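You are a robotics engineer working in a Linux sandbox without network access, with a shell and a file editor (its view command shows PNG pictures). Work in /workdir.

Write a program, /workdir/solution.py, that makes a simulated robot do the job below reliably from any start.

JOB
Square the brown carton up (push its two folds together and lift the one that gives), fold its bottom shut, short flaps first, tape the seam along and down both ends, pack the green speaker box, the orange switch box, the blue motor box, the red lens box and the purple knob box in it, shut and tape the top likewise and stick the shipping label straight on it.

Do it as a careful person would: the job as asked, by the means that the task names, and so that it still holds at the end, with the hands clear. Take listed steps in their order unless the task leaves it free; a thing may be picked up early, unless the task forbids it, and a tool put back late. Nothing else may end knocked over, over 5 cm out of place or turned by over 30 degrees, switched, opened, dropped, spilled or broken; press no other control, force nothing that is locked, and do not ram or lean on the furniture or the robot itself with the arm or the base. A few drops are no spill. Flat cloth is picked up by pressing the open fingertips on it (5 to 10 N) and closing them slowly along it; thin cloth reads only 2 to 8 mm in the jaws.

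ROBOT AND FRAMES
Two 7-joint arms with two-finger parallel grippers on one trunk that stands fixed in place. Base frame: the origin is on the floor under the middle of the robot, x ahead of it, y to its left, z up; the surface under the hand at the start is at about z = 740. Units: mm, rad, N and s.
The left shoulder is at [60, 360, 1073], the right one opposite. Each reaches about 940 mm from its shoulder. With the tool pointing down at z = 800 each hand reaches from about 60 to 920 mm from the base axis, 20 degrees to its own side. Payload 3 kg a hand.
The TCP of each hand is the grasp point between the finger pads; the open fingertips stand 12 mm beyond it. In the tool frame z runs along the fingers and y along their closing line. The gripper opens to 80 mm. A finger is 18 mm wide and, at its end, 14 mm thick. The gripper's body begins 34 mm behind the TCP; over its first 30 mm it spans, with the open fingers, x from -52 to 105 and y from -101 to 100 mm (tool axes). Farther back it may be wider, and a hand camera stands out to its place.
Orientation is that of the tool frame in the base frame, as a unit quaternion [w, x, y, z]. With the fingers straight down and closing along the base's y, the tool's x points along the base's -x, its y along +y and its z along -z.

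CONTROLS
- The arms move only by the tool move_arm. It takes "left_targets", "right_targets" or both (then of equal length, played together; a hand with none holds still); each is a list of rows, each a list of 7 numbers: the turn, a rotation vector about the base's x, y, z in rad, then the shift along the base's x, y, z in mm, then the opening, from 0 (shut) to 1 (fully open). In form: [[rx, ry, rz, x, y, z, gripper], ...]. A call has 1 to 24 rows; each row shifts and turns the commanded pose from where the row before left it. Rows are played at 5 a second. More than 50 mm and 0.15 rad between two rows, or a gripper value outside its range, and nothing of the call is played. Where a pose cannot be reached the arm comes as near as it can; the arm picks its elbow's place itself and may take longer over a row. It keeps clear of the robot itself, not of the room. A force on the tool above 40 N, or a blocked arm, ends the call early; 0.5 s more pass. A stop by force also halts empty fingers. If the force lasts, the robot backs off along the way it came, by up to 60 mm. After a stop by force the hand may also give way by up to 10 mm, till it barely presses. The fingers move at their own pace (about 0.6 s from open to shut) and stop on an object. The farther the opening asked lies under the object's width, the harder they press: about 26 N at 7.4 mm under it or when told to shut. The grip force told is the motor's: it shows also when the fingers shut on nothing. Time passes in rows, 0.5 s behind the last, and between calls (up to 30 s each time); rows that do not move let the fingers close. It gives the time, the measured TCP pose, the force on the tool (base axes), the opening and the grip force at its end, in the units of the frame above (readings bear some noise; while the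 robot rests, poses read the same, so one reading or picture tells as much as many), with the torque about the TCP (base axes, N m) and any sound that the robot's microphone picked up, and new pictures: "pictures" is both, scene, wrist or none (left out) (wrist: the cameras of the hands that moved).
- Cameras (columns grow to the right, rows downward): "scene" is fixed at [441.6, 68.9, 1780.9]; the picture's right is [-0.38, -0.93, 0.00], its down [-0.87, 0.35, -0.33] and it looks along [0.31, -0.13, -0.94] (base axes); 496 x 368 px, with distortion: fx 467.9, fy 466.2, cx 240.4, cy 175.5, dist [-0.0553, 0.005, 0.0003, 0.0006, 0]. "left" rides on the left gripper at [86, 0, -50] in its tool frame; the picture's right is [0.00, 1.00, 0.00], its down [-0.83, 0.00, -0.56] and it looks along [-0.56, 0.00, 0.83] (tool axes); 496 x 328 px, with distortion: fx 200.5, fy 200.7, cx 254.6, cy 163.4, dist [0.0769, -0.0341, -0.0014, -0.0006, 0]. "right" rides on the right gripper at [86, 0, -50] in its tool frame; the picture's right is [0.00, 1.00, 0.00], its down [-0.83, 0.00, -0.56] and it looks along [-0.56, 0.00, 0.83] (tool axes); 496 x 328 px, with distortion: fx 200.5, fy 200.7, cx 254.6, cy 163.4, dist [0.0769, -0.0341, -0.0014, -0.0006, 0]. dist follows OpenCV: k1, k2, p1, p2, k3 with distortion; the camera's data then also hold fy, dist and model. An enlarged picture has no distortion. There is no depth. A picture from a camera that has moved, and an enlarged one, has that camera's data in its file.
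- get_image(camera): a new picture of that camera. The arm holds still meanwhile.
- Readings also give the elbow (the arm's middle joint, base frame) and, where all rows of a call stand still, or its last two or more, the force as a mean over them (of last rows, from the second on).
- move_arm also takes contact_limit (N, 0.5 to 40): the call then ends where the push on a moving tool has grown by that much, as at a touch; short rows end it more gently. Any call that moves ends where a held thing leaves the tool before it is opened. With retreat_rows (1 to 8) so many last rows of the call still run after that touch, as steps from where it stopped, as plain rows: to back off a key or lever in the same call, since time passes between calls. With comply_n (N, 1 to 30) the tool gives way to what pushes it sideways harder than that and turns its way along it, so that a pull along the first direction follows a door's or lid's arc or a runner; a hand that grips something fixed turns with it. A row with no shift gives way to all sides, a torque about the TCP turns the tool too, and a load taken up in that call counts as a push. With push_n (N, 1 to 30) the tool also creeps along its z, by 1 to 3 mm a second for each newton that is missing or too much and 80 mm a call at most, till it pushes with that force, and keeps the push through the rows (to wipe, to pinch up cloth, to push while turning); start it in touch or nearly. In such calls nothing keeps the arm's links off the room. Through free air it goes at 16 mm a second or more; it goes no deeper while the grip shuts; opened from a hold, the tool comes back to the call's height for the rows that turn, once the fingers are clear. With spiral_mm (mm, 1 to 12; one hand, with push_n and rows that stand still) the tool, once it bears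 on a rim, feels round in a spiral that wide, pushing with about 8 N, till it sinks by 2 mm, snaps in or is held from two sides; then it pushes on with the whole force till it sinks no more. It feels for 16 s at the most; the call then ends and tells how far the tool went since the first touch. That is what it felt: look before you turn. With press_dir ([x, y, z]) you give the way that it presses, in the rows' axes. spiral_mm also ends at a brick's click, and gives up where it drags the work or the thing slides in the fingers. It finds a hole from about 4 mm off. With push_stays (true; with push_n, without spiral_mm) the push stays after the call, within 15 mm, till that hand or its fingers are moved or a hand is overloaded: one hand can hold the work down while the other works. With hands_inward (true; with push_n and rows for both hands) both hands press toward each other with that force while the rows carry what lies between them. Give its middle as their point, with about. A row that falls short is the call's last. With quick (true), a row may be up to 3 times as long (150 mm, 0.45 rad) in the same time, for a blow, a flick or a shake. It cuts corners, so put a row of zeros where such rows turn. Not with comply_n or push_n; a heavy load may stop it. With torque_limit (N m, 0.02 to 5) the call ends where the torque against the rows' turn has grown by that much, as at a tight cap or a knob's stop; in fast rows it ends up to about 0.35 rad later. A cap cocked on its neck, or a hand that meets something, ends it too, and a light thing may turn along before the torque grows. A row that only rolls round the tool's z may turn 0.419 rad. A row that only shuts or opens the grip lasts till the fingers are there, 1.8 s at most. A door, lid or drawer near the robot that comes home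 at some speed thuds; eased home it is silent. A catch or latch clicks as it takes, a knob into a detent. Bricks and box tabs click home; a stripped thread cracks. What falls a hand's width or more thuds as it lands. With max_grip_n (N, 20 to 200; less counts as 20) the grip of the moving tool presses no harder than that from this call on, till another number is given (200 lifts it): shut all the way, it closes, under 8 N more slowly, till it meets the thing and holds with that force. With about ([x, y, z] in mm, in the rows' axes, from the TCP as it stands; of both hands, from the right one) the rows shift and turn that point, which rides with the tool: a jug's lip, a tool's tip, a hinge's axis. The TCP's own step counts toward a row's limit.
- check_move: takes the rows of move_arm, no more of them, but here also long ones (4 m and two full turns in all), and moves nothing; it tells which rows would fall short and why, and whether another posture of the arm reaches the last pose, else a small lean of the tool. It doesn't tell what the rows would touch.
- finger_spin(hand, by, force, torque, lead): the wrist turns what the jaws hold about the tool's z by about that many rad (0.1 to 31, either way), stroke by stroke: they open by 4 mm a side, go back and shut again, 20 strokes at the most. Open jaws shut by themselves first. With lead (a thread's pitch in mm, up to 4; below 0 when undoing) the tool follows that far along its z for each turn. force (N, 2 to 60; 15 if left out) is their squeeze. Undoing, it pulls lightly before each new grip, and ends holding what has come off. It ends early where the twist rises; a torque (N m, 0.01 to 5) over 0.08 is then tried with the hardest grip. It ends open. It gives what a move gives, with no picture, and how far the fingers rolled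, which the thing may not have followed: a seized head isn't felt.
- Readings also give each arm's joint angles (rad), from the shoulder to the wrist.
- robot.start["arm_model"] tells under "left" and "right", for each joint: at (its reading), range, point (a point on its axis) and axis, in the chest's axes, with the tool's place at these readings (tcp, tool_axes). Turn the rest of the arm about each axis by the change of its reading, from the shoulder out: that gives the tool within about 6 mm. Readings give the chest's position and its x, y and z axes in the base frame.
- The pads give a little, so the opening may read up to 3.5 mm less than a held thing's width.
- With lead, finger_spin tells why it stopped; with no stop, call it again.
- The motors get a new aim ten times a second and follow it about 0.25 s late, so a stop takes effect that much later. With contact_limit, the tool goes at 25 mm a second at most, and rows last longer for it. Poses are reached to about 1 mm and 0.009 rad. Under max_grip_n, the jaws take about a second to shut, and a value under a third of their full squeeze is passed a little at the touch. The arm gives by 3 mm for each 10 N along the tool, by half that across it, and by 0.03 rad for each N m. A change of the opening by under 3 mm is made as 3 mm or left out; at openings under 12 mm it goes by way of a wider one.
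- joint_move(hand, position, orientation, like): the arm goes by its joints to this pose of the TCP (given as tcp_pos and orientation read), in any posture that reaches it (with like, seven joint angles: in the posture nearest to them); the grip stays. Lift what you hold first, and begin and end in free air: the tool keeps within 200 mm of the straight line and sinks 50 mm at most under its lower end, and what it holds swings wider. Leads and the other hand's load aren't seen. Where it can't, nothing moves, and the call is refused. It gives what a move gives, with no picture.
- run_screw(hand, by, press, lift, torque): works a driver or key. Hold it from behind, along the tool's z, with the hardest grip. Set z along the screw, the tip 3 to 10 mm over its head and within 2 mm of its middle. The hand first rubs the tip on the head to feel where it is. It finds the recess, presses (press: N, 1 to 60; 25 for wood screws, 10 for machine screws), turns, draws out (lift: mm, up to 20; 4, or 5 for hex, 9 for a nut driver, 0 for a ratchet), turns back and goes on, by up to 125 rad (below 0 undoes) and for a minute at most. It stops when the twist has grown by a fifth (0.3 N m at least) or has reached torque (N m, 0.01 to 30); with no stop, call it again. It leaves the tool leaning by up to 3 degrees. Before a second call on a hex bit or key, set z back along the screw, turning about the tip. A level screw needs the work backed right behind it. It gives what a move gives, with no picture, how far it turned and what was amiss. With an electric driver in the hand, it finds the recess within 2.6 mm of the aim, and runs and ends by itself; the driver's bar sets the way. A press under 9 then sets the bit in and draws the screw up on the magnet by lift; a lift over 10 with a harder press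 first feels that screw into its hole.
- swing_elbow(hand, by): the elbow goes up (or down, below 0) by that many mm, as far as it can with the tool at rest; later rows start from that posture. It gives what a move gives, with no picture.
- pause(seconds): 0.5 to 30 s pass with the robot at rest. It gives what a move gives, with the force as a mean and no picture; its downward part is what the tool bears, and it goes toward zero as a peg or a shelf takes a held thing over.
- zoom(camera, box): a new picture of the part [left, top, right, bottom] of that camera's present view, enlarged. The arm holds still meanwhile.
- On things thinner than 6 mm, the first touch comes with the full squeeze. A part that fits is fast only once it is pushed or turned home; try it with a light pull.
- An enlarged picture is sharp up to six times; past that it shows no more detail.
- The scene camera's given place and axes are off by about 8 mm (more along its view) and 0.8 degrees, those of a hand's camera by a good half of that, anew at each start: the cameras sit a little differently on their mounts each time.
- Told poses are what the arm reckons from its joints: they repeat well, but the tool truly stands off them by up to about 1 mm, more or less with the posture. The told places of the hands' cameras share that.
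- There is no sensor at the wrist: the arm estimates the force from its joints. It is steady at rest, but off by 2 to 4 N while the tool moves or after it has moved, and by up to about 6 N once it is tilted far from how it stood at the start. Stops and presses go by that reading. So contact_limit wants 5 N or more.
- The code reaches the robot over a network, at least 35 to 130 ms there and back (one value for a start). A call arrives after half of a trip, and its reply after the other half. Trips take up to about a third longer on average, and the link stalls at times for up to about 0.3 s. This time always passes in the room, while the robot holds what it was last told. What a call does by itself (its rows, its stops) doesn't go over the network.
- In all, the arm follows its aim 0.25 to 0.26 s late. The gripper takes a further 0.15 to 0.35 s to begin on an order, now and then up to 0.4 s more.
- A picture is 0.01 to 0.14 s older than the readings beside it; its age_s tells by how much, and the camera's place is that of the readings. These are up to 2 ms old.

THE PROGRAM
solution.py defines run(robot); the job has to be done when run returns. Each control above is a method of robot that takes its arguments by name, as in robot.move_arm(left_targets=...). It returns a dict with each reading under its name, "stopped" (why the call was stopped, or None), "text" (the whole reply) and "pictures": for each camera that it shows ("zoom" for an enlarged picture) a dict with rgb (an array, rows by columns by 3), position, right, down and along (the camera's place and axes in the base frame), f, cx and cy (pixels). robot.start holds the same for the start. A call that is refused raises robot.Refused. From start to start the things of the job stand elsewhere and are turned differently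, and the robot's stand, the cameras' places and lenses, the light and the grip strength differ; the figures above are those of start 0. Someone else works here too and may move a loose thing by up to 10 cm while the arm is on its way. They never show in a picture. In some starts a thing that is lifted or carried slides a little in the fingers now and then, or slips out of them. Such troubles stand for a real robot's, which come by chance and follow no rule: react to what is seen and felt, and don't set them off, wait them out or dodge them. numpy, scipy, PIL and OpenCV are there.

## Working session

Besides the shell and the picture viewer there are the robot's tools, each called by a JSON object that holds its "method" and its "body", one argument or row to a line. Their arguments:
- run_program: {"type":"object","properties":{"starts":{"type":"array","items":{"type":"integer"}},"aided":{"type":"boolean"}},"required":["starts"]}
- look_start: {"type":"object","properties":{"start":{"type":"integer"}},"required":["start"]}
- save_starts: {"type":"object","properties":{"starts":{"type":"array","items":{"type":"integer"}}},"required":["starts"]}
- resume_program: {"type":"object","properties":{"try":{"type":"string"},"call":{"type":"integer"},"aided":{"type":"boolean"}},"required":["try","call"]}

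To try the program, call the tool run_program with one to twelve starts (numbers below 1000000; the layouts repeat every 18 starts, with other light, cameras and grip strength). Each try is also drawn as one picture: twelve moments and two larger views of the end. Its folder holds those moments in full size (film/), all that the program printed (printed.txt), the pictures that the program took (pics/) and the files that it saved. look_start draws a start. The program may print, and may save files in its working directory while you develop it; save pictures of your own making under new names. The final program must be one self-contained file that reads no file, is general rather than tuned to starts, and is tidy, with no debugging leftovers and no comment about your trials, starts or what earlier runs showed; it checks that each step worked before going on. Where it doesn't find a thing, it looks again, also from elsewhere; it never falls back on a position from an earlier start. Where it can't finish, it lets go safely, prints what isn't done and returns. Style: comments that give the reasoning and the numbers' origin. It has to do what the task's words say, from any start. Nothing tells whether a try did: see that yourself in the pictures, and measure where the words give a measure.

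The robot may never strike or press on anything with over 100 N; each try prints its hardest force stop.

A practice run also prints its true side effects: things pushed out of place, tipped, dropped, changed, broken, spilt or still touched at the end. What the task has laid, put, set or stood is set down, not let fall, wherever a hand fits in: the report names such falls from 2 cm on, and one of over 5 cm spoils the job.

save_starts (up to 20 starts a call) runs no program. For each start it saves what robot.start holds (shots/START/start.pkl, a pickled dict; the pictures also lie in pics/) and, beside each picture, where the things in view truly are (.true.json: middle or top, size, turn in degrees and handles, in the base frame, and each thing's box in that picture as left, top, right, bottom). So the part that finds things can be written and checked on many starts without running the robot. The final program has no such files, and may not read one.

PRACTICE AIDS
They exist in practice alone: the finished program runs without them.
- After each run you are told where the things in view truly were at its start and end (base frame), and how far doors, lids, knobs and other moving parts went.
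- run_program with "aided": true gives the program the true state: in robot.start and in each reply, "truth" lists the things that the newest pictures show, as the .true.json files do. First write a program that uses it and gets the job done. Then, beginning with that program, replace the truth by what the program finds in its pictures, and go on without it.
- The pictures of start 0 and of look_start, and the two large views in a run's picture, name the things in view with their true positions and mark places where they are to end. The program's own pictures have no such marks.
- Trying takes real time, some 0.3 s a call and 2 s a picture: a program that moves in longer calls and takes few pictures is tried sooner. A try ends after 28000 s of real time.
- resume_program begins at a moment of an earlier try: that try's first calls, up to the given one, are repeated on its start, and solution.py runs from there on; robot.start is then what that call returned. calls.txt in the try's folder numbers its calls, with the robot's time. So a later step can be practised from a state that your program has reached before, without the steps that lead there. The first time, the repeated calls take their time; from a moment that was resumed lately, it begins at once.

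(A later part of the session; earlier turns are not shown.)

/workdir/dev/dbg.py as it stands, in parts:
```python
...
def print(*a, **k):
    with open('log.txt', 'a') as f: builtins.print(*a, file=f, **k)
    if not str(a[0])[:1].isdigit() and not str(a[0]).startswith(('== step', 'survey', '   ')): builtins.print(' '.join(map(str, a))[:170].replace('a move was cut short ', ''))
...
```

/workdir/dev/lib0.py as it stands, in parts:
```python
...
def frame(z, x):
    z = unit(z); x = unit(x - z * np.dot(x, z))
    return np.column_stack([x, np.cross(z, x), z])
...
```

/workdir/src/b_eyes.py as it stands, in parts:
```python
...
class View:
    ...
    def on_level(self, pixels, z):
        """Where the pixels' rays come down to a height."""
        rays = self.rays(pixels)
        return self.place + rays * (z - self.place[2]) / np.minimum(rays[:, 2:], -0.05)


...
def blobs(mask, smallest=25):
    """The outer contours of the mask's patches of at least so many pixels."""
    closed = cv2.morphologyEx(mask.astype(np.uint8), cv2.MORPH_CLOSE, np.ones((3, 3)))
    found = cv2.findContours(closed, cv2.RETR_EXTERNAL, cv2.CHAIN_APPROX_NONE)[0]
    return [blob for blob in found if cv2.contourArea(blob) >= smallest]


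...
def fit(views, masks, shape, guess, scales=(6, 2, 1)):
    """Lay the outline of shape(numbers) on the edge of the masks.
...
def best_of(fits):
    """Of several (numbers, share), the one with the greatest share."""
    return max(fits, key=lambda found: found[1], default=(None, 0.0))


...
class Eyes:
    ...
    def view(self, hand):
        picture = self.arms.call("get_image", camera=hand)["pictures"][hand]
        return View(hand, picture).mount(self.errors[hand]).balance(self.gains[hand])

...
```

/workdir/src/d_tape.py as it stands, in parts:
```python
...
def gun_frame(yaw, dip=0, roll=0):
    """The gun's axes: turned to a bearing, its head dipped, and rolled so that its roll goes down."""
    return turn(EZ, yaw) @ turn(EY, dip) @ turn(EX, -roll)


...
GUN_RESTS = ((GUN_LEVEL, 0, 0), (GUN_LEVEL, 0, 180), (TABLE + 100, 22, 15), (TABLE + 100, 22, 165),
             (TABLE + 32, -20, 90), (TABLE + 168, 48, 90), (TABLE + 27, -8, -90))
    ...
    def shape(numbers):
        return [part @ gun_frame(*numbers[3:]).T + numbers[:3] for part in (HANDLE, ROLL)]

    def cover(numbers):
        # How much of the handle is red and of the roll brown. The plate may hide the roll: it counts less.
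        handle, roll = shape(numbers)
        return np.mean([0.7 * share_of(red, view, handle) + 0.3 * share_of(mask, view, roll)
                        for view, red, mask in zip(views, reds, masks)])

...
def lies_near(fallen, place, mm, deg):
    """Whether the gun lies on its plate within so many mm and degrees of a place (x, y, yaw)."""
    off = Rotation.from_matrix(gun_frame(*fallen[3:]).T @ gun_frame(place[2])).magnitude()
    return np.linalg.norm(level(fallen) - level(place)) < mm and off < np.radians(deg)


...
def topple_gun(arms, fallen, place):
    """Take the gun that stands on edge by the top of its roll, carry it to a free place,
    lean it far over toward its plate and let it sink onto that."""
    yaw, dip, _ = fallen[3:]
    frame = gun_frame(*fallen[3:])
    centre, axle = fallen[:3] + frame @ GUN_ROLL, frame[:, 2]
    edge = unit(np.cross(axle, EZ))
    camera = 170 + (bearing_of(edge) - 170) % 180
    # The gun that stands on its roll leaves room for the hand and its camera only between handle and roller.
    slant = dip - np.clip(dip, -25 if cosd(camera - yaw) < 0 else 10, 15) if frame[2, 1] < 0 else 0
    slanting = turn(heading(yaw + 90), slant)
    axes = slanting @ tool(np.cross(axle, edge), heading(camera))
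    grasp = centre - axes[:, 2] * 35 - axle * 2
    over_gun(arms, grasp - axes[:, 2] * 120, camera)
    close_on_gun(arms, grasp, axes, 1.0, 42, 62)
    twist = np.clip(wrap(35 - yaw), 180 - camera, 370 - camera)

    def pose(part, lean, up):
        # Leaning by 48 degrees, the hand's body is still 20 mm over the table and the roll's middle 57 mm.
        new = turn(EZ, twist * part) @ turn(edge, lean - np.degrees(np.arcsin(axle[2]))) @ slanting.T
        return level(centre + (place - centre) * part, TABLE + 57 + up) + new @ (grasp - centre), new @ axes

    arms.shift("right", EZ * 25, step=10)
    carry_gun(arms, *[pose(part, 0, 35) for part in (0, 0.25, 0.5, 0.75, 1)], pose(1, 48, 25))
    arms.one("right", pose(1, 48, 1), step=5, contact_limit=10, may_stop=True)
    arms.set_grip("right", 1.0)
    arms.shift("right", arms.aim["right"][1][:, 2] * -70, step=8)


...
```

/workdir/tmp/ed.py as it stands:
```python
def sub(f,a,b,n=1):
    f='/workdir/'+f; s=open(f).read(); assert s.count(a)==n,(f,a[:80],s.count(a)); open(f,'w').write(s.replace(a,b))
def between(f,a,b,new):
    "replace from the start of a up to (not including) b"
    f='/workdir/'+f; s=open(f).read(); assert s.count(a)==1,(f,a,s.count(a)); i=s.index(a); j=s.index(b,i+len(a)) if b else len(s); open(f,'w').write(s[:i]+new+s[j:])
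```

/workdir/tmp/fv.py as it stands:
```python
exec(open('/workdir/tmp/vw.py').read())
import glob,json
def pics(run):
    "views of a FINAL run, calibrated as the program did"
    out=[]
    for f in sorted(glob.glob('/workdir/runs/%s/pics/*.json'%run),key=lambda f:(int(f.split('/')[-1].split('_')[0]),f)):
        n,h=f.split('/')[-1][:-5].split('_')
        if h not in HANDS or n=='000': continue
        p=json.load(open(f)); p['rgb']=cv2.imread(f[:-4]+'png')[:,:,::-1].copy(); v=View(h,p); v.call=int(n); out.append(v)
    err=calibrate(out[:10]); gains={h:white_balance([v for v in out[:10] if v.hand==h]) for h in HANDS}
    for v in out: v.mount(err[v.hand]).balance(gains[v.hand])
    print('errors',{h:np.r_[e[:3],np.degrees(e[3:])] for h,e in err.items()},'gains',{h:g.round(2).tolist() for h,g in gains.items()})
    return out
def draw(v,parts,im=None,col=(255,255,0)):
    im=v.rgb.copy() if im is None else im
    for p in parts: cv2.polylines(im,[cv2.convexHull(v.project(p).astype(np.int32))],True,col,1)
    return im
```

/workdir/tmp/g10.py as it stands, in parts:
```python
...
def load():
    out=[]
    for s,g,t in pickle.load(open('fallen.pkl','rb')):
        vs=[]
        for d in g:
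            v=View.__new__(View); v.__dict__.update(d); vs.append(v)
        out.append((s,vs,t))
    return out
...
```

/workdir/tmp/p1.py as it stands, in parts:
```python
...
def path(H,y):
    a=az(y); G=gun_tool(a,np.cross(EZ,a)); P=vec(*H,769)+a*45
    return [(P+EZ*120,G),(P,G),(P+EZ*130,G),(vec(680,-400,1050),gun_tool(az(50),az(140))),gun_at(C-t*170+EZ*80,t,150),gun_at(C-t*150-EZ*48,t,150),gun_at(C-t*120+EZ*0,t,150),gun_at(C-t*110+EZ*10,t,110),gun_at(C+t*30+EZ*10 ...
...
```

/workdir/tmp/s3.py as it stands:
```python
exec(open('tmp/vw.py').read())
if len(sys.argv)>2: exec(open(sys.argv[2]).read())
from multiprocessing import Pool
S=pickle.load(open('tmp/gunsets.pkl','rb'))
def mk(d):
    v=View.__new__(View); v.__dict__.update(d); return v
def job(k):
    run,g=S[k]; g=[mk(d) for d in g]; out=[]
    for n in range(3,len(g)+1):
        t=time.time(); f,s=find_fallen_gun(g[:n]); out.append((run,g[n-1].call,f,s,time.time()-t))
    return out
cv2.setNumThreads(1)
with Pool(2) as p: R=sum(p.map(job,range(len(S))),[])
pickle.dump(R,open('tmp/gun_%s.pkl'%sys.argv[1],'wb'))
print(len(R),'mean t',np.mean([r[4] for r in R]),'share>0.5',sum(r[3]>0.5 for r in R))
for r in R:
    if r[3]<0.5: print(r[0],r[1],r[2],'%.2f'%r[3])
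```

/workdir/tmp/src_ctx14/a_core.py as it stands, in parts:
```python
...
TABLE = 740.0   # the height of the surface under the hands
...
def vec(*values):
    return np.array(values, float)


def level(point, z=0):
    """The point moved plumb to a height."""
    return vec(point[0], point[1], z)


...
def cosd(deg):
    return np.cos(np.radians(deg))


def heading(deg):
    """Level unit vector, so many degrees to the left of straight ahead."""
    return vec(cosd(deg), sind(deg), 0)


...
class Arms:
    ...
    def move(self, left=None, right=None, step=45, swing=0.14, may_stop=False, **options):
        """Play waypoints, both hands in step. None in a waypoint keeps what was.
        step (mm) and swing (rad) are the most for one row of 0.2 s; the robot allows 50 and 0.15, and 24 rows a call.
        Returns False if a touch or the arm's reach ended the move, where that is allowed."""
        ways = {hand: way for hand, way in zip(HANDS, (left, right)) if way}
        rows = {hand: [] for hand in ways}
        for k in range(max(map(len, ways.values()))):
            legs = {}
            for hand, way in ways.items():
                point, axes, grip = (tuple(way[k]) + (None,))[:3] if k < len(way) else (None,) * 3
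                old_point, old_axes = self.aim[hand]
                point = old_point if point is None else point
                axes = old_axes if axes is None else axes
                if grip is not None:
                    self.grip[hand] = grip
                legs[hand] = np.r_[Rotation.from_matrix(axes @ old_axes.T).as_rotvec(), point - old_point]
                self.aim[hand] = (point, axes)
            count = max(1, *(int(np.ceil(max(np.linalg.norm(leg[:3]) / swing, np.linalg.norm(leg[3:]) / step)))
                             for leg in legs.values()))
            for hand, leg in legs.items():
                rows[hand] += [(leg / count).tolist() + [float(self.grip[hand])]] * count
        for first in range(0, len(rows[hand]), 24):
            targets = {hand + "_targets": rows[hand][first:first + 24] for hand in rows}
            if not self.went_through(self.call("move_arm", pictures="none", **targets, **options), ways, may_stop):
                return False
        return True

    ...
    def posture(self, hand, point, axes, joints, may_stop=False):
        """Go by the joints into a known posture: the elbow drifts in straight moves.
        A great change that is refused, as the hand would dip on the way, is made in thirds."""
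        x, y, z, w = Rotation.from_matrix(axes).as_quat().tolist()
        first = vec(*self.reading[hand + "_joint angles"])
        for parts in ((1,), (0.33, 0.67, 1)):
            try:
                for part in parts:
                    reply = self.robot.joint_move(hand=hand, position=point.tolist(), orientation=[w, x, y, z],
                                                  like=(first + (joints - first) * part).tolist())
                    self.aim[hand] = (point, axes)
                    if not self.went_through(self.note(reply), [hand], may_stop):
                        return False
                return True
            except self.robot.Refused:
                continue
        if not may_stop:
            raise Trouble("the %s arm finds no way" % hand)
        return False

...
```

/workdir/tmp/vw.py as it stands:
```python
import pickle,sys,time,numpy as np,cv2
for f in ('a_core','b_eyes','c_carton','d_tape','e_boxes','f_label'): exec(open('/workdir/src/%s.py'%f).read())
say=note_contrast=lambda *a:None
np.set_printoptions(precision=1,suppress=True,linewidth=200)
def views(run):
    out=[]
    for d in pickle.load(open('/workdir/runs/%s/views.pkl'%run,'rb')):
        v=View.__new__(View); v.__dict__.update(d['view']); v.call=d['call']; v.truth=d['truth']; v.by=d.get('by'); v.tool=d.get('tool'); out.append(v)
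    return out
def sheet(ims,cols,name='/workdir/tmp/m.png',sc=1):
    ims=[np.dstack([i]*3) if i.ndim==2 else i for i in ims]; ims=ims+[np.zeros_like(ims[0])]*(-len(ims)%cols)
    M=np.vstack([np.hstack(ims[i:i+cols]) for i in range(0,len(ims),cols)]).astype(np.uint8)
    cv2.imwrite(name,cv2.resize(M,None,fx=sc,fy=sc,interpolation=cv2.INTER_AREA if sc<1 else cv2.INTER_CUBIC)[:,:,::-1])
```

```bash
cd /workdir; cat > tmp/t10.py <<'E'
exec(open('/workdir/tmp/fv.py').read())
S=pickle.load(open('tmp/gunsets.pkl','rb')); print(len(S))
for run in glob.glob('runs/08[78]_*/views.pkl'):
    V=[v for v in views(run.split('/')[1]) if 'look_for_gun' in v.by]; g=[]
    for v in V:
        if g and v.call-g[-1].call>3: S.append((run.split('/')[1],[x.__dict__ for x in g])); g=[]
        g.append(v)
    if g: S.append((run.split('/')[1],[x.__dict__ for x in g]))
for run in ('089_start7015','089_start7004'):
    V=[v for v in pics(run) if v.hand=='right' and v.call>30]; n=0
    for a,b,c in zip(V,V[1:],V[2:]):
        if c.call-a.call<=5 and b.call-a.call<=3:
            n+=1
            if run[-2:]=='04' or n%4==1 or c.call>1540: S.append((run,[x.__dict__ for x in (a,b,c)]))
print(len(S)); pickle.dump(S,open('tmp/gunsets2.pkl','wb'))
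E
python3 tmp/t10.py | grep -v errors; sed -i 's/gunsets.pkl/gunsets2.pkl/' tmp/s3.py; export OMP_NUM_THREADS=1; time python3 tmp/s3.py a
cat > tmp/e4.py <<'E'
import sys; sys.path.insert(0,'/workdir/tmp')
from ed import *
between('src/d_tape.py','''    guesses = []
    for view, red in zip(views, reds):''','''

def lies_near''','''    # The outline of a roll looks much the same whichever way it lies, so every rest has its own fits.
    fits = []
    for z, dip, roll in GUN_RESTS:
        guesses = []
        for view, red in zip(views, reds):
            for blob in blobs(red):
                (x, y), sides, yaw = cv2.minAreaRect(view.on_level(blob[:, 0], z)[:, :2].astype(np.float32))
                if 450 < x < 1050 and -900 < y < 50 and 60 < max(sides) < 200:
                    guesses += [vec(x, y, z, yaw + 90 * (sides[1] > sides[0]) + back, dip, roll) for back in (0, 180)]
        fits += [fit(views, masks, shape, guess) for guess in sorted(guesses, key=cover)[-2:]]
    return best_of([(numbers, share * cover(numbers)) for numbers, share in fits
                    if TABLE - 8 < np.vstack(shape(numbers))[:, 2].min() < TABLE + 100])
''')
E
python3 tmp/e4.py; time python3 tmp/s3.py b
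cat > tmp/t11.py <<'E'
exec(open('tmp/vw.py').read())
A,B=(pickle.load(open('tmp/gun_%s.pkl'%n,'rb')) for n in sys.argv[1:3])
for a,b in zip(A,B):
    if a[2] is None or b[2] is None: print(a[:4],b[2:4]); continue
    off=np.degrees(Rotation.from_matrix(gun_frame(*a[2][3:]).T@gun_frame(*b[2][3:])).magnitude())
    if off>6 or np.linalg.norm((a[2]-b[2])[:3])>5 or abs(gun_frame(*b[2][3:])[2,2])<0.9 or abs(b[2][4])>5: print(a[0][4:],a[1],a[2].round(),'%.2f'%a[3],'->',b[2].round(),'%.2f'%b[3], '*'*int(off>6))
E
python3 tmp/t11.py a b
```

```text
149
198
216 mean t 0.8279606777208822 share>0.5 212
065_start12 230 [ 485.7 -394.6  756.    35.6   -4.8  180.2] 0.50
065_start9 268 [ 709.5 -419.3  759.    99.3   -1.8  188.1] 0.42
065_start9 270 [ 709.5 -420.6  761.4   99.4   -5.3  175.6] 0.41
065_start9 272 [ 708.9 -419.7  761.2   99.1   -2.7  183.8] 0.42
216 mean t 1.8441946153287534 share>0.5 212
065_start12 230 [ 485.7 -394.6  756.    35.6   -4.8  180.2] 0.50
065_start9 268 [ 709.3 -421.1  759.8   99.2   -6.4  172.3] 0.41
065_start9 270 [ 709.5 -420.6  761.4   99.4   -5.3  175.6] 0.41
065_start9 272 [ 709.  -419.8  761.2   99.2   -3.3  181.5] 0.42
start12 186 [ 842. -450.  768.  131.  -22.   90.] 0.70 -> [ 842. -450.  768.  131.  -22.   90.] 0.70 
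start3 300 [ 739. -316.  907.  118.   49.   90.] 0.74 -> [ 739. -316.  907.  118.   49.   90.] 0.74 
start3 321 [ 815. -433.  769.  128.  -21.   90.] 0.70 -> [ 815. -433.  769.  128.  -21.   90.] 0.70 
start7 224 [ 816. -559.  770.  128.  -21.   90.] 0.67 -> [ 816. -559.  770.  128.  -21.   90.] 0.67 
start9 209 [ 745. -304.  908.  112.   49.   90.] 0.69 -> [ 745. -304.  908.  112.   49.   90.] 0.69 
start9 230 [ 775. -440.  771.  113.  -21.   90.] 0.70 -> [ 775. -440.  771.  113.  -21.   90.] 0.70 
start9 356 [ 787. -257.  771.  211.  -22.   90.] 0.55 -> [ 787. -257.  771.  211.  -22.   90.] 0.55 
start9 375 [ 788. -257.  770.  211.  -21.   90.] 0.56 -> [ 788. -257.  770.  211.  -21.   90.] 0.56 
start9 394 [ 788. -257.  770.  211.  -22.   90.] 0.55 -> [ 788. -257.  770.  211.  -22.   90.] 0.55 
start9 413 [ 788. -257.  771.  211.  -21.   90.] 0.56 -> [ 788. -257.  771.  211.  -21.   90.] 0.56 
start9 432 [ 788. -257.  771.  211.  -21.   90.] 0.56 -> [ 788. -257.  771.  211.  -21.   90.] 0.56 
start9 451 [ 788. -257.  771.  211.  -21.   90.] 0.56 -> [ 788. -257.  771.  211.  -21.   90.] 0.56 
start9 470 [ 788. -257.  770.  211.  -21.   90.] 0.55 -> [ 788. -257.  770.  211.  -21.   90.] 0.55 
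start9 489 [ 788. -257.  770.  211.  -21.   90.] 0.56 -> [ 788. -257.  770.  211.  -21.   90.] 0.56 
start9 508 [ 788. -257.  770.  211.  -21.   90.] 0.56 -> [ 788. -257.  770.  211.  -21.   90.] 0.56 
start12 209 [ 668. -362.  908.  138.   48.   89.] 0.81 -> [ 668. -362.  908.  138.   48.   89.] 0.81 
start12 276 [ 649. -559.  767.   97.  -22.   89.] 0.73 -> [ 649. -559.  767.   97.  -22.   89.] 0.73 
start12 396 [ 705. -327.  906.  123.   49.   88.] 0.79 -> [ 705. -327.  906.  123.   49.   88.] 0.79 
start17 227 [ 749. -298.  911.  118.   49.   90.] 0.70 -> [ 749. -298.  911.  118.   49.   90.] 0.70 
start9 229 [ 726. -331.  910.  120.   49.   90.] 0.75 -> [ 726. -331.  910.  120.   49.   90.] 0.75 
start9 250 [ 516. -397.  757.   35.   -5.  180.] 0.51 -> [ 516. -397.  757.   35.   -5.  180.] 0.51 
start9 268 [ 709. -419.  759.   99.   -2.  188.] 0.42 -> [ 709. -421.  760.   99.   -6.  172.] 0.41 *
start9 270 [ 709. -421.  761.   99.   -5.  176.] 0.41 -> [ 709. -421.  761.   99.   -5.  176.] 0.41 
start1005 906 [ 590. -581.  768.   15.    0.    1.] 0.87 -> [ 590. -582.  766.   15.   -1.    7.] 0.91 *
start1032 952 [ 701. -342.  908.  131.   48.   90.] 0.74 -> [ 701. -342.  908.  131.   48.   90.] 0.74 
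start2017 620 [ 795. -442.  768.  142.  -21.   90.] 0.66 -> [ 795. -442.  768.  142.  -21.   90.] 0.67 
start2033 651 [ 715. -347.  906.  146.   49.   90.] 0.61 -> [ 715. -347.  906.  146.   49.   90.] 0.61 
start3015 834 [ 641. -486.  766.   52.   -1.   -4.] 0.90 -> [ 642. -486.  765.   52.   -2.    8.] 0.93 *
start5011 746 [ 886. -249.  843.  166.   23.   22.] 0.79 -> [ 886. -249.  844.  167.   22.   25.] 0.79 
start5011 748 [ 886. -249.  843.  166.   23.   22.] 0.76 -> [ 886. -249.  844.  167.   22.   25.] 0.76 
start5011 750 [ 886. -249.  844.  167.   22.   24.] 0.77 -> [ 886. -249.  844.  167.   22.   26.] 0.77 
start5011 770 [ 886. -259.  845.  162.   22.   22.] 0.82 -> [ 886. -259.  845.  162.   22.   23.] 0.83 
start5011 772 [ 886. -259.  845.  162.   23.   22.] 0.74 -> [ 886. -259.  845.  162.   23.   22.] 0.74 
start5011 774 [ 886. -259.  845.  163.   22.   23.] 0.76 -> [ 886. -259.  845.  163.   22.   23.] 0.76 
start5011 817 [ 886. -259.  844.  162.   22.   22.] 0.84 -> [ 886. -259.  844.  162.   22.   22.] 0.84 
start5011 858 [ 887. -258.  844.  163.   22.   23.] 0.80 -> [ 887. -258.  844.  163.   22.   23.] 0.80 
start5011 860 [ 886. -259.  844.  163.   22.   24.] 0.83 -> [ 886. -259.  844.  162.   22.   24.] 0.83 
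start5011 862 [ 886. -259.  844.  163.   22.   24.] 0.83 -> [ 886. -259.  844.  163.   22.   24.] 0.83 
start5011 903 [ 886. -258.  844.  163.   22.   24.] 0.80 -> [ 886. -258.  844.  163.   22.   24.] 0.80 
start5011 905 [ 886. -259.  844.  163.   21.   25.] 0.84 -> [ 886. -259.  844.  163.   22.   24.] 0.84 
start5011 907 [ 886. -259.  844.  163.   22.   24.] 0.83 -> [ 886. -259.  844.  163.   22.   24.] 0.83 
start5011 948 [ 887. -258.  844.  163.   22.   23.] 0.80 -> [ 887. -258.  844.  163.   22.   23.] 0.80 
start5011 950 [ 886. -258.  844.  163.   22.   24.] 0.84 -> [ 886. -258.  844.  163.   22.   24.] 0.84 
start5011 991 [ 887. -258.  844.  163.   22.   23.] 0.79 -> [ 887. -258.  844.  163.   22.   23.] 0.79 
start5011 993 [ 887. -258.  843.  163.   22.   22.] 0.84 -> [ 886. -258.  843.  163.   22.   23.] 0.84 
start5011 1034 [ 887. -258.  843.  163.   22.   23.] 0.79 -> [ 887. -258.  843.  163.   22.   23.] 0.79 
start5011 1036 [ 887. -258.  844.  163.   22.   24.] 0.84 -> [ 887. -258.  844.  163.   22.   24.] 0.84 
start5011 1038 [ 887. -258.  843.  163.   22.   24.] 0.83 -> [ 887. -258.  843.  163.   22.   24.] 0.83 
start5011 1079 [ 886. -258.  844.  163.   22.   23.] 0.79 -> [ 886. -258.  844.  163.   22.   23.] 0.79 
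start5011 1081 [ 886. -258.  844.  163.   22.   24.] 0.83 -> [ 886. -258.  844.  163.   22.   24.] 0.83 
start5011 1083 [ 887. -258.  843.  163.   22.   23.] 0.82 -> [ 887. -258.  843.  163.   22.   23.] 0.82 
start5011 1124 [ 887. -258.  843.  163.   23.   23.] 0.80 -> [ 887. -258.  843.  163.   23.   23.] 0.80 
start5011 1126 [ 887. -258.  843.  163.   22.   22.] 0.83 -> [ 886. -258.  843.  163.   22.   24.] 0.83 
start5011 1128 [ 887. -258.  843.  163.   22.   22.] 0.83 -> [ 887. -258.  843.  163.   22.   22.] 0.83 
start6026 278 [ 699. -342.  908.  148.   49.   90.] 0.80 -> [ 699. -342.  908.  148.   49.   90.] 0.80 
start6014 686 [ 599. -590.  766.   18.    0.   -4.] 0.92 -> [ 600. -591.  765.   18.   -1.    8.] 0.92 *
start6021 24 [ 714. -295.  907.  121.   48.   89.] 0.67 -> [ 714. -295.  907.  121.   48.   89.] 0.67 
start7015 338 [ 834. -444.  759.   98.  -15.  -11.] 0.66 -> [ 824. -450.  771.  108.  -22.   90.] 0.78 *
start7015 418 [ 833. -444.  759.   98.  -15.  -10.] 0.66 -> [ 824. -450.  771.  108.  -22.   90.] 0.78 *
start7015 497 [ 833. -445.  760.   98.  -15.  -10.] 0.66 -> [ 825. -450.  771.  107.  -22.   90.] 0.77 *
start7015 631 [ 833. -445.  759.   99.  -15.  -11.] 0.67 -> [ 824. -450.  771.  108.  -22.   90.] 0.77 *
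start7015 709 [ 833. -445.  759.   98.  -15.  -10.] 0.65 -> [ 824. -450.  771.  108.  -22.   90.] 0.78 *
start7015 799 [ 833. -445.  760.   99.  -15.  -10.] 0.65 -> [ 825. -450.  770.  108.  -22.   90.] 0.77 *
start7015 877 [ 834. -445.  760.   99.  -15.  -10.] 0.65 -> [ 825. -450.  771.  108.  -22.   90.] 0.77 *
start7015 955 [ 834. -444.  759.   98.  -15.   -9.] 0.64 -> [ 825. -450.  771.  108.  -22.   90.] 0.77 *
start7015 1045 [ 835. -445.  758.   99.  -15.  -10.] 0.65 -> [ 825. -450.  771.  108.  -22.   90.] 0.77 *
start7015 1122 [ 834. -445.  759.   98.  -15.  -10.] 0.66 -> [ 824. -450.  772.  108.  -22.   90.] 0.78 *
start7015 1211 [ 834. -445.  759.   99.  -15.  -11.] 0.65 -> [ 825. -450.  771.  108.  -22.   91.] 0.78 *
start7015 1288 [ 835. -445.  757.   98.  -15.  -10.] 0.65 -> [ 824. -450.  771.  108.  -22.   90.] 0.78 *
start7015 1366 [ 832. -445.  761.   98.  -14.  -10.] 0.65 -> [ 813. -444.  786.  115.  -28.  148.] 0.60 *
start7015 1455 [ 835. -445.  758.   98.  -15.  -10.] 0.65 -> [ 825. -450.  771.  107.  -21.   90.] 0.77 *
start7015 1532 [ 834. -445.  759.   99.  -16.  -11.] 0.66 -> [ 824. -450.  772.  108.  -22.   90.] 0.78 *
start7015 1551 [ 825. -450.  771.  108.  -22.   90.] 0.77 -> [ 825. -450.  771.  108.  -22.   90.] 0.77 
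start7015 1984 [ 631. -594.  769.    7.    0.   -4.] 0.90 -> [ 632. -595.  769.    7.   -1.    7.] 0.90 *
start7004 489 [ 752. -446.  771.  118.  -20.   90.] 0.72 -> [ 752. -446.  771.  118.  -20.   90.] 0.72 
real	1m38.963s
user	2m52.556s
sys	0m4.206s

real	3m40.004s
user	6m27.127s
sys	0m7.898s
```

```bash
cd /workdir; cat > tmp/e5.py <<'E'
import sys; sys.path.insert(0,'/workdir/tmp')
from ed import *
sub('src/d_tape.py','sorted(guesses, key=cover)[-2:]','sorted(guesses, key=cover)[-3:]')
sub('src/d_tape.py','''    off = Rotation.from_matrix(gun_frame(*fallen[3:]).T @ gun_frame(place[2])).magnitude()
    return np.linalg.norm(level(fallen) - level(place)) < mm and off < np.radians(deg)
''','''    frame, off = gun_frame(*fallen[3:]), np.linalg.norm(level(fallen) - level(place))
    return frame[2, 2] > cosd(20) and off < mm and frame[:, 0] @ heading(place[2]) > cosd(deg)
''')
sub('src/d_tape.py','np.clip(dip, -25 if','np.clip(dip, -14 if')
E
python3 tmp/e5.py
for r in 7008 7002 7018; do echo $r; ls runs/089_start$r/pics | grep png | sed 's/_left.png/l/;s/_right.png/r/' | sort -n | tr '\n' ' '; echo; done; awk '{print $4}' runs/089_start7008/calls.txt | sed 's/move_arm/m/;s/joint_move/J/;s/get_image/I/;s/pause/P/' | tr -d '\n' | fold -w 100
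```

```text
7008
000_scene.png 000l 000r 004l 005r 008l 009r 011l 012r 014l 015r 018l 019r 027l 031l 046l 061l 065l 080l 084l 098l 102l 119l 120r 139l 140r 167l 168r 183l 184r 196l 197r 209l 210r 217r 223r 229r 232r 252r 281r 287l 288r 302l 303r 317l 318r 332l 333r 339r 345r 350r 354r 374r 402r 408l 409r 423l 424r 439l 440r 455l 456r 472l 473r 479l 482l 487r 493l 502l 506l 510l 515r 521l 530l 534l 537l 543r 549l 553l 556l 561r 567l 571l 575l 592l 593r 600l 603l 607l 612r 618l 625l 626r 639l 640r 657l 658r 663r 669r 674r 677r 697r 724r 731l 732r 745l 746r 759l 760r 774l 775r 782r 788r 793r 796r 815r 842r 848l 849r 854r 864l 895l 896r 
7002
000_scene.png 000l 000r 004l 005r 008l 009r 011l 012r 014l 015r 018l 019r 027l 031l 044l 048l 063l 067l 081l 085l 100l 112l 124l 136l 149l 161l 172l 183l 187l 200l 203l 220l 221r 238l 239r 257l 258r 283l 284r 299l 300r 311l 312r 325l 326r 333r 339r 345r 348r 372r 402r 409l 410r 423l 424r 438l 439r 452l 453r 460r 466r 471r 474r 500r 530r 536l 537r 551l 552r 567l 568r 583l 584r 600l 601r 606l 609l 614r 620l 630l 634l 637l 642r 648l 657l 662l 665l 670r 676l 680l 683l 688r 694l 698l 702l 707r 713l 720l 721r 734l 735r 751l 752r 757r 764r 769r 772r 795r 825r 831l 832r 845l 846r 860l 861r 874l 875r 881r 887r 892r 895r 918r 948r 954l 955r 959r 969l 1000l 1001r 
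7018
000_scene.png 000l 000r 004l 005r 008l 009r 011l 012r 014l 015r 018l 019r 027l 031l 046l 050l 065l 069l 083l 087l 102l 114l 126l 138l 142l 157l 169l 172l 189l 190r 207l 208r 234l 235r 251l 252r 263l 264r 276l 277r 283r 289r 294r 298r 321r 351r 358l 359r 372l 373r 387l 388r 402l 403r 409r 415r 421r 424r 446r 476r 482l 483r 497l 498r 512l 513r 529l 530r 546l 547r 552l 555l 560r 567l 576l 580l 583l 588r 594l 604l 608l 611l 616r 622l 626l 629l 634r 641l 645l 648l 653r 659l 666l 667r 680l 681r 697l 698r 705r 711r 716r 719r 741r 770r 777l 778r 791l 792r 805l 806r 819l 820r 828r 834r 839r 842r 864r 894r 900l 901r 905r 915l 946l 947r 
JJmIImIImIImIImIImJmJJIJmImmmmmmmmmmJIJmmmmmmmmJIJmImmmmmmmmmmJIJmImmmmmmmmmmJIJmImmmmmmmmmmJmJmIImJ
mJmmmmmmJmmJmIImJmJmmmmmmmmmmPmmmJmJmIImJmmmmmmmJmJmIImmPmmJmJmIImmmPmmJmJmIImJmmmImJmJmImmmmImmImmm
mmmmmmmmmmmmmmmImmmmmmmmmmmmmmmmmmmmmmmJmImJmJmIImmmmmmmJmmJmIImmmmmmmJmmJmIImmmmmmmJmmJmIImJmmmImJm
JmImmmmImmImmmmmmmmmmmmmmmmmmmImmmmmmmmmmmmmmmmmmmmmmmJmImJmJmIImmmmmmmJmmJmIImmmmmmmmJmmJmIImJmmmmm
mmmJmJmIImPmmmPmmmJmmJmIImJmJIJmImmmmImmmmmImmmmmmmmImmJIJmImmmmImmmmmImmmmmmmmImmJIJmImmmmImmmmmImm
JIJmImmmmImmmmmImmJIJmImmmmmmmmJmJmJmJmIImJmJJmImJIJmImmmmImmmmmImmJmJmIImmPmmmJmmJmIImmmmmmPmmmJmmJ
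mIImJmmImJmJmImmmmImmImmmmmmmmmmmmmmmmmmmImmmmmmmmmmmmmmmmmmmmmmmJmImJmJmIImmmmmmmJmmJmIImmmmmmmJmmJ
mIImmmmmmmJmmJmIImJmmmmImJmJmImmmmImmImmmmmmmmmmmmmmmmmmImmmmmmmmmmmmmmmmmmmmmmmJmImJmJmIImJJImJJmmm
mmmImJmmmmmmmmmmmmmmmmmmmmmJmmmJmIImJmJm
```

```bash
cd /workdir; cat > tmp/t12.py <<'E'
exec(open('/workdir/tmp/fv.py').read())
ims=[]
for run,cs in (('089_start7008',(556,567,571,575,592,600)),('089_start7018',(102,114,126,138,142,157)),('089_start7002',(100,112,124,136,149,161))):
    V={v.call:v for v in pics(run)}
    for c in cs: ims.append(cv2.putText(V[c].rgb.copy(),'%s %d'%(run[-4:],c),(10,30),0,0.8,(255,255,0),2))
sheet(ims,6,sc=0.66)
E
python3 tmp/t12.py | cut -c1-150; sed -n 538,560p runs/089_start7008/calls.txt | tr '\n' ';'
```

```text
errors {'left': array([-5.3, -0.2, -1.3, -0.2, -0.3, -0.3]), 'right': array([ -1.6,  -8.5, -10.8,   0.6,  -0.2,  -0.4])} gains {'left': [1.02, 1.04, 1
errors {'left': array([ 4. ,  4.7,  6.7,  0.2, -0.3, -0. ]), 'right': array([-1.7, -1.8,  1.9,  0.1,  0.4,  0.1])} gains {'left': [1.11, 1.07, 1.1], '
errors {'left': array([-0.3,  0.8,  3.5,  0.1, -0.3, -0.3]), 'right': array([-2.1,  3.3,  6.3,  0.1, -0.3, -0.3])} gains {'left': [0.83, 0.82, 0.82], 
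538 1039.4 s joint_move;539 1041.8 s move_arm;540 1041.9 s get_image;541 1042.0 s get_image;542 1044.9 s move_arm;543 1045.7 s joint_move;544 1048.4 s move_arm;545 1049.2 s joint_move;546 1053.0 s joint_move;547 1054.6 s move_arm;548 1054.7 s get_image;549 1057.6 s move_arm;550 1060.6 s joint_move;551 1060.7 s get_image;552 1064.7 s joint_move;553 1066.2 s move_arm;554 1066.3 s get_image;555 1067.3 s move_arm;556 1068.7 s move_arm;557 1070.4 s move_arm;558 1074.7 s move_arm;559 1074.8 s get_image;560 1076.4 s move_arm;
```

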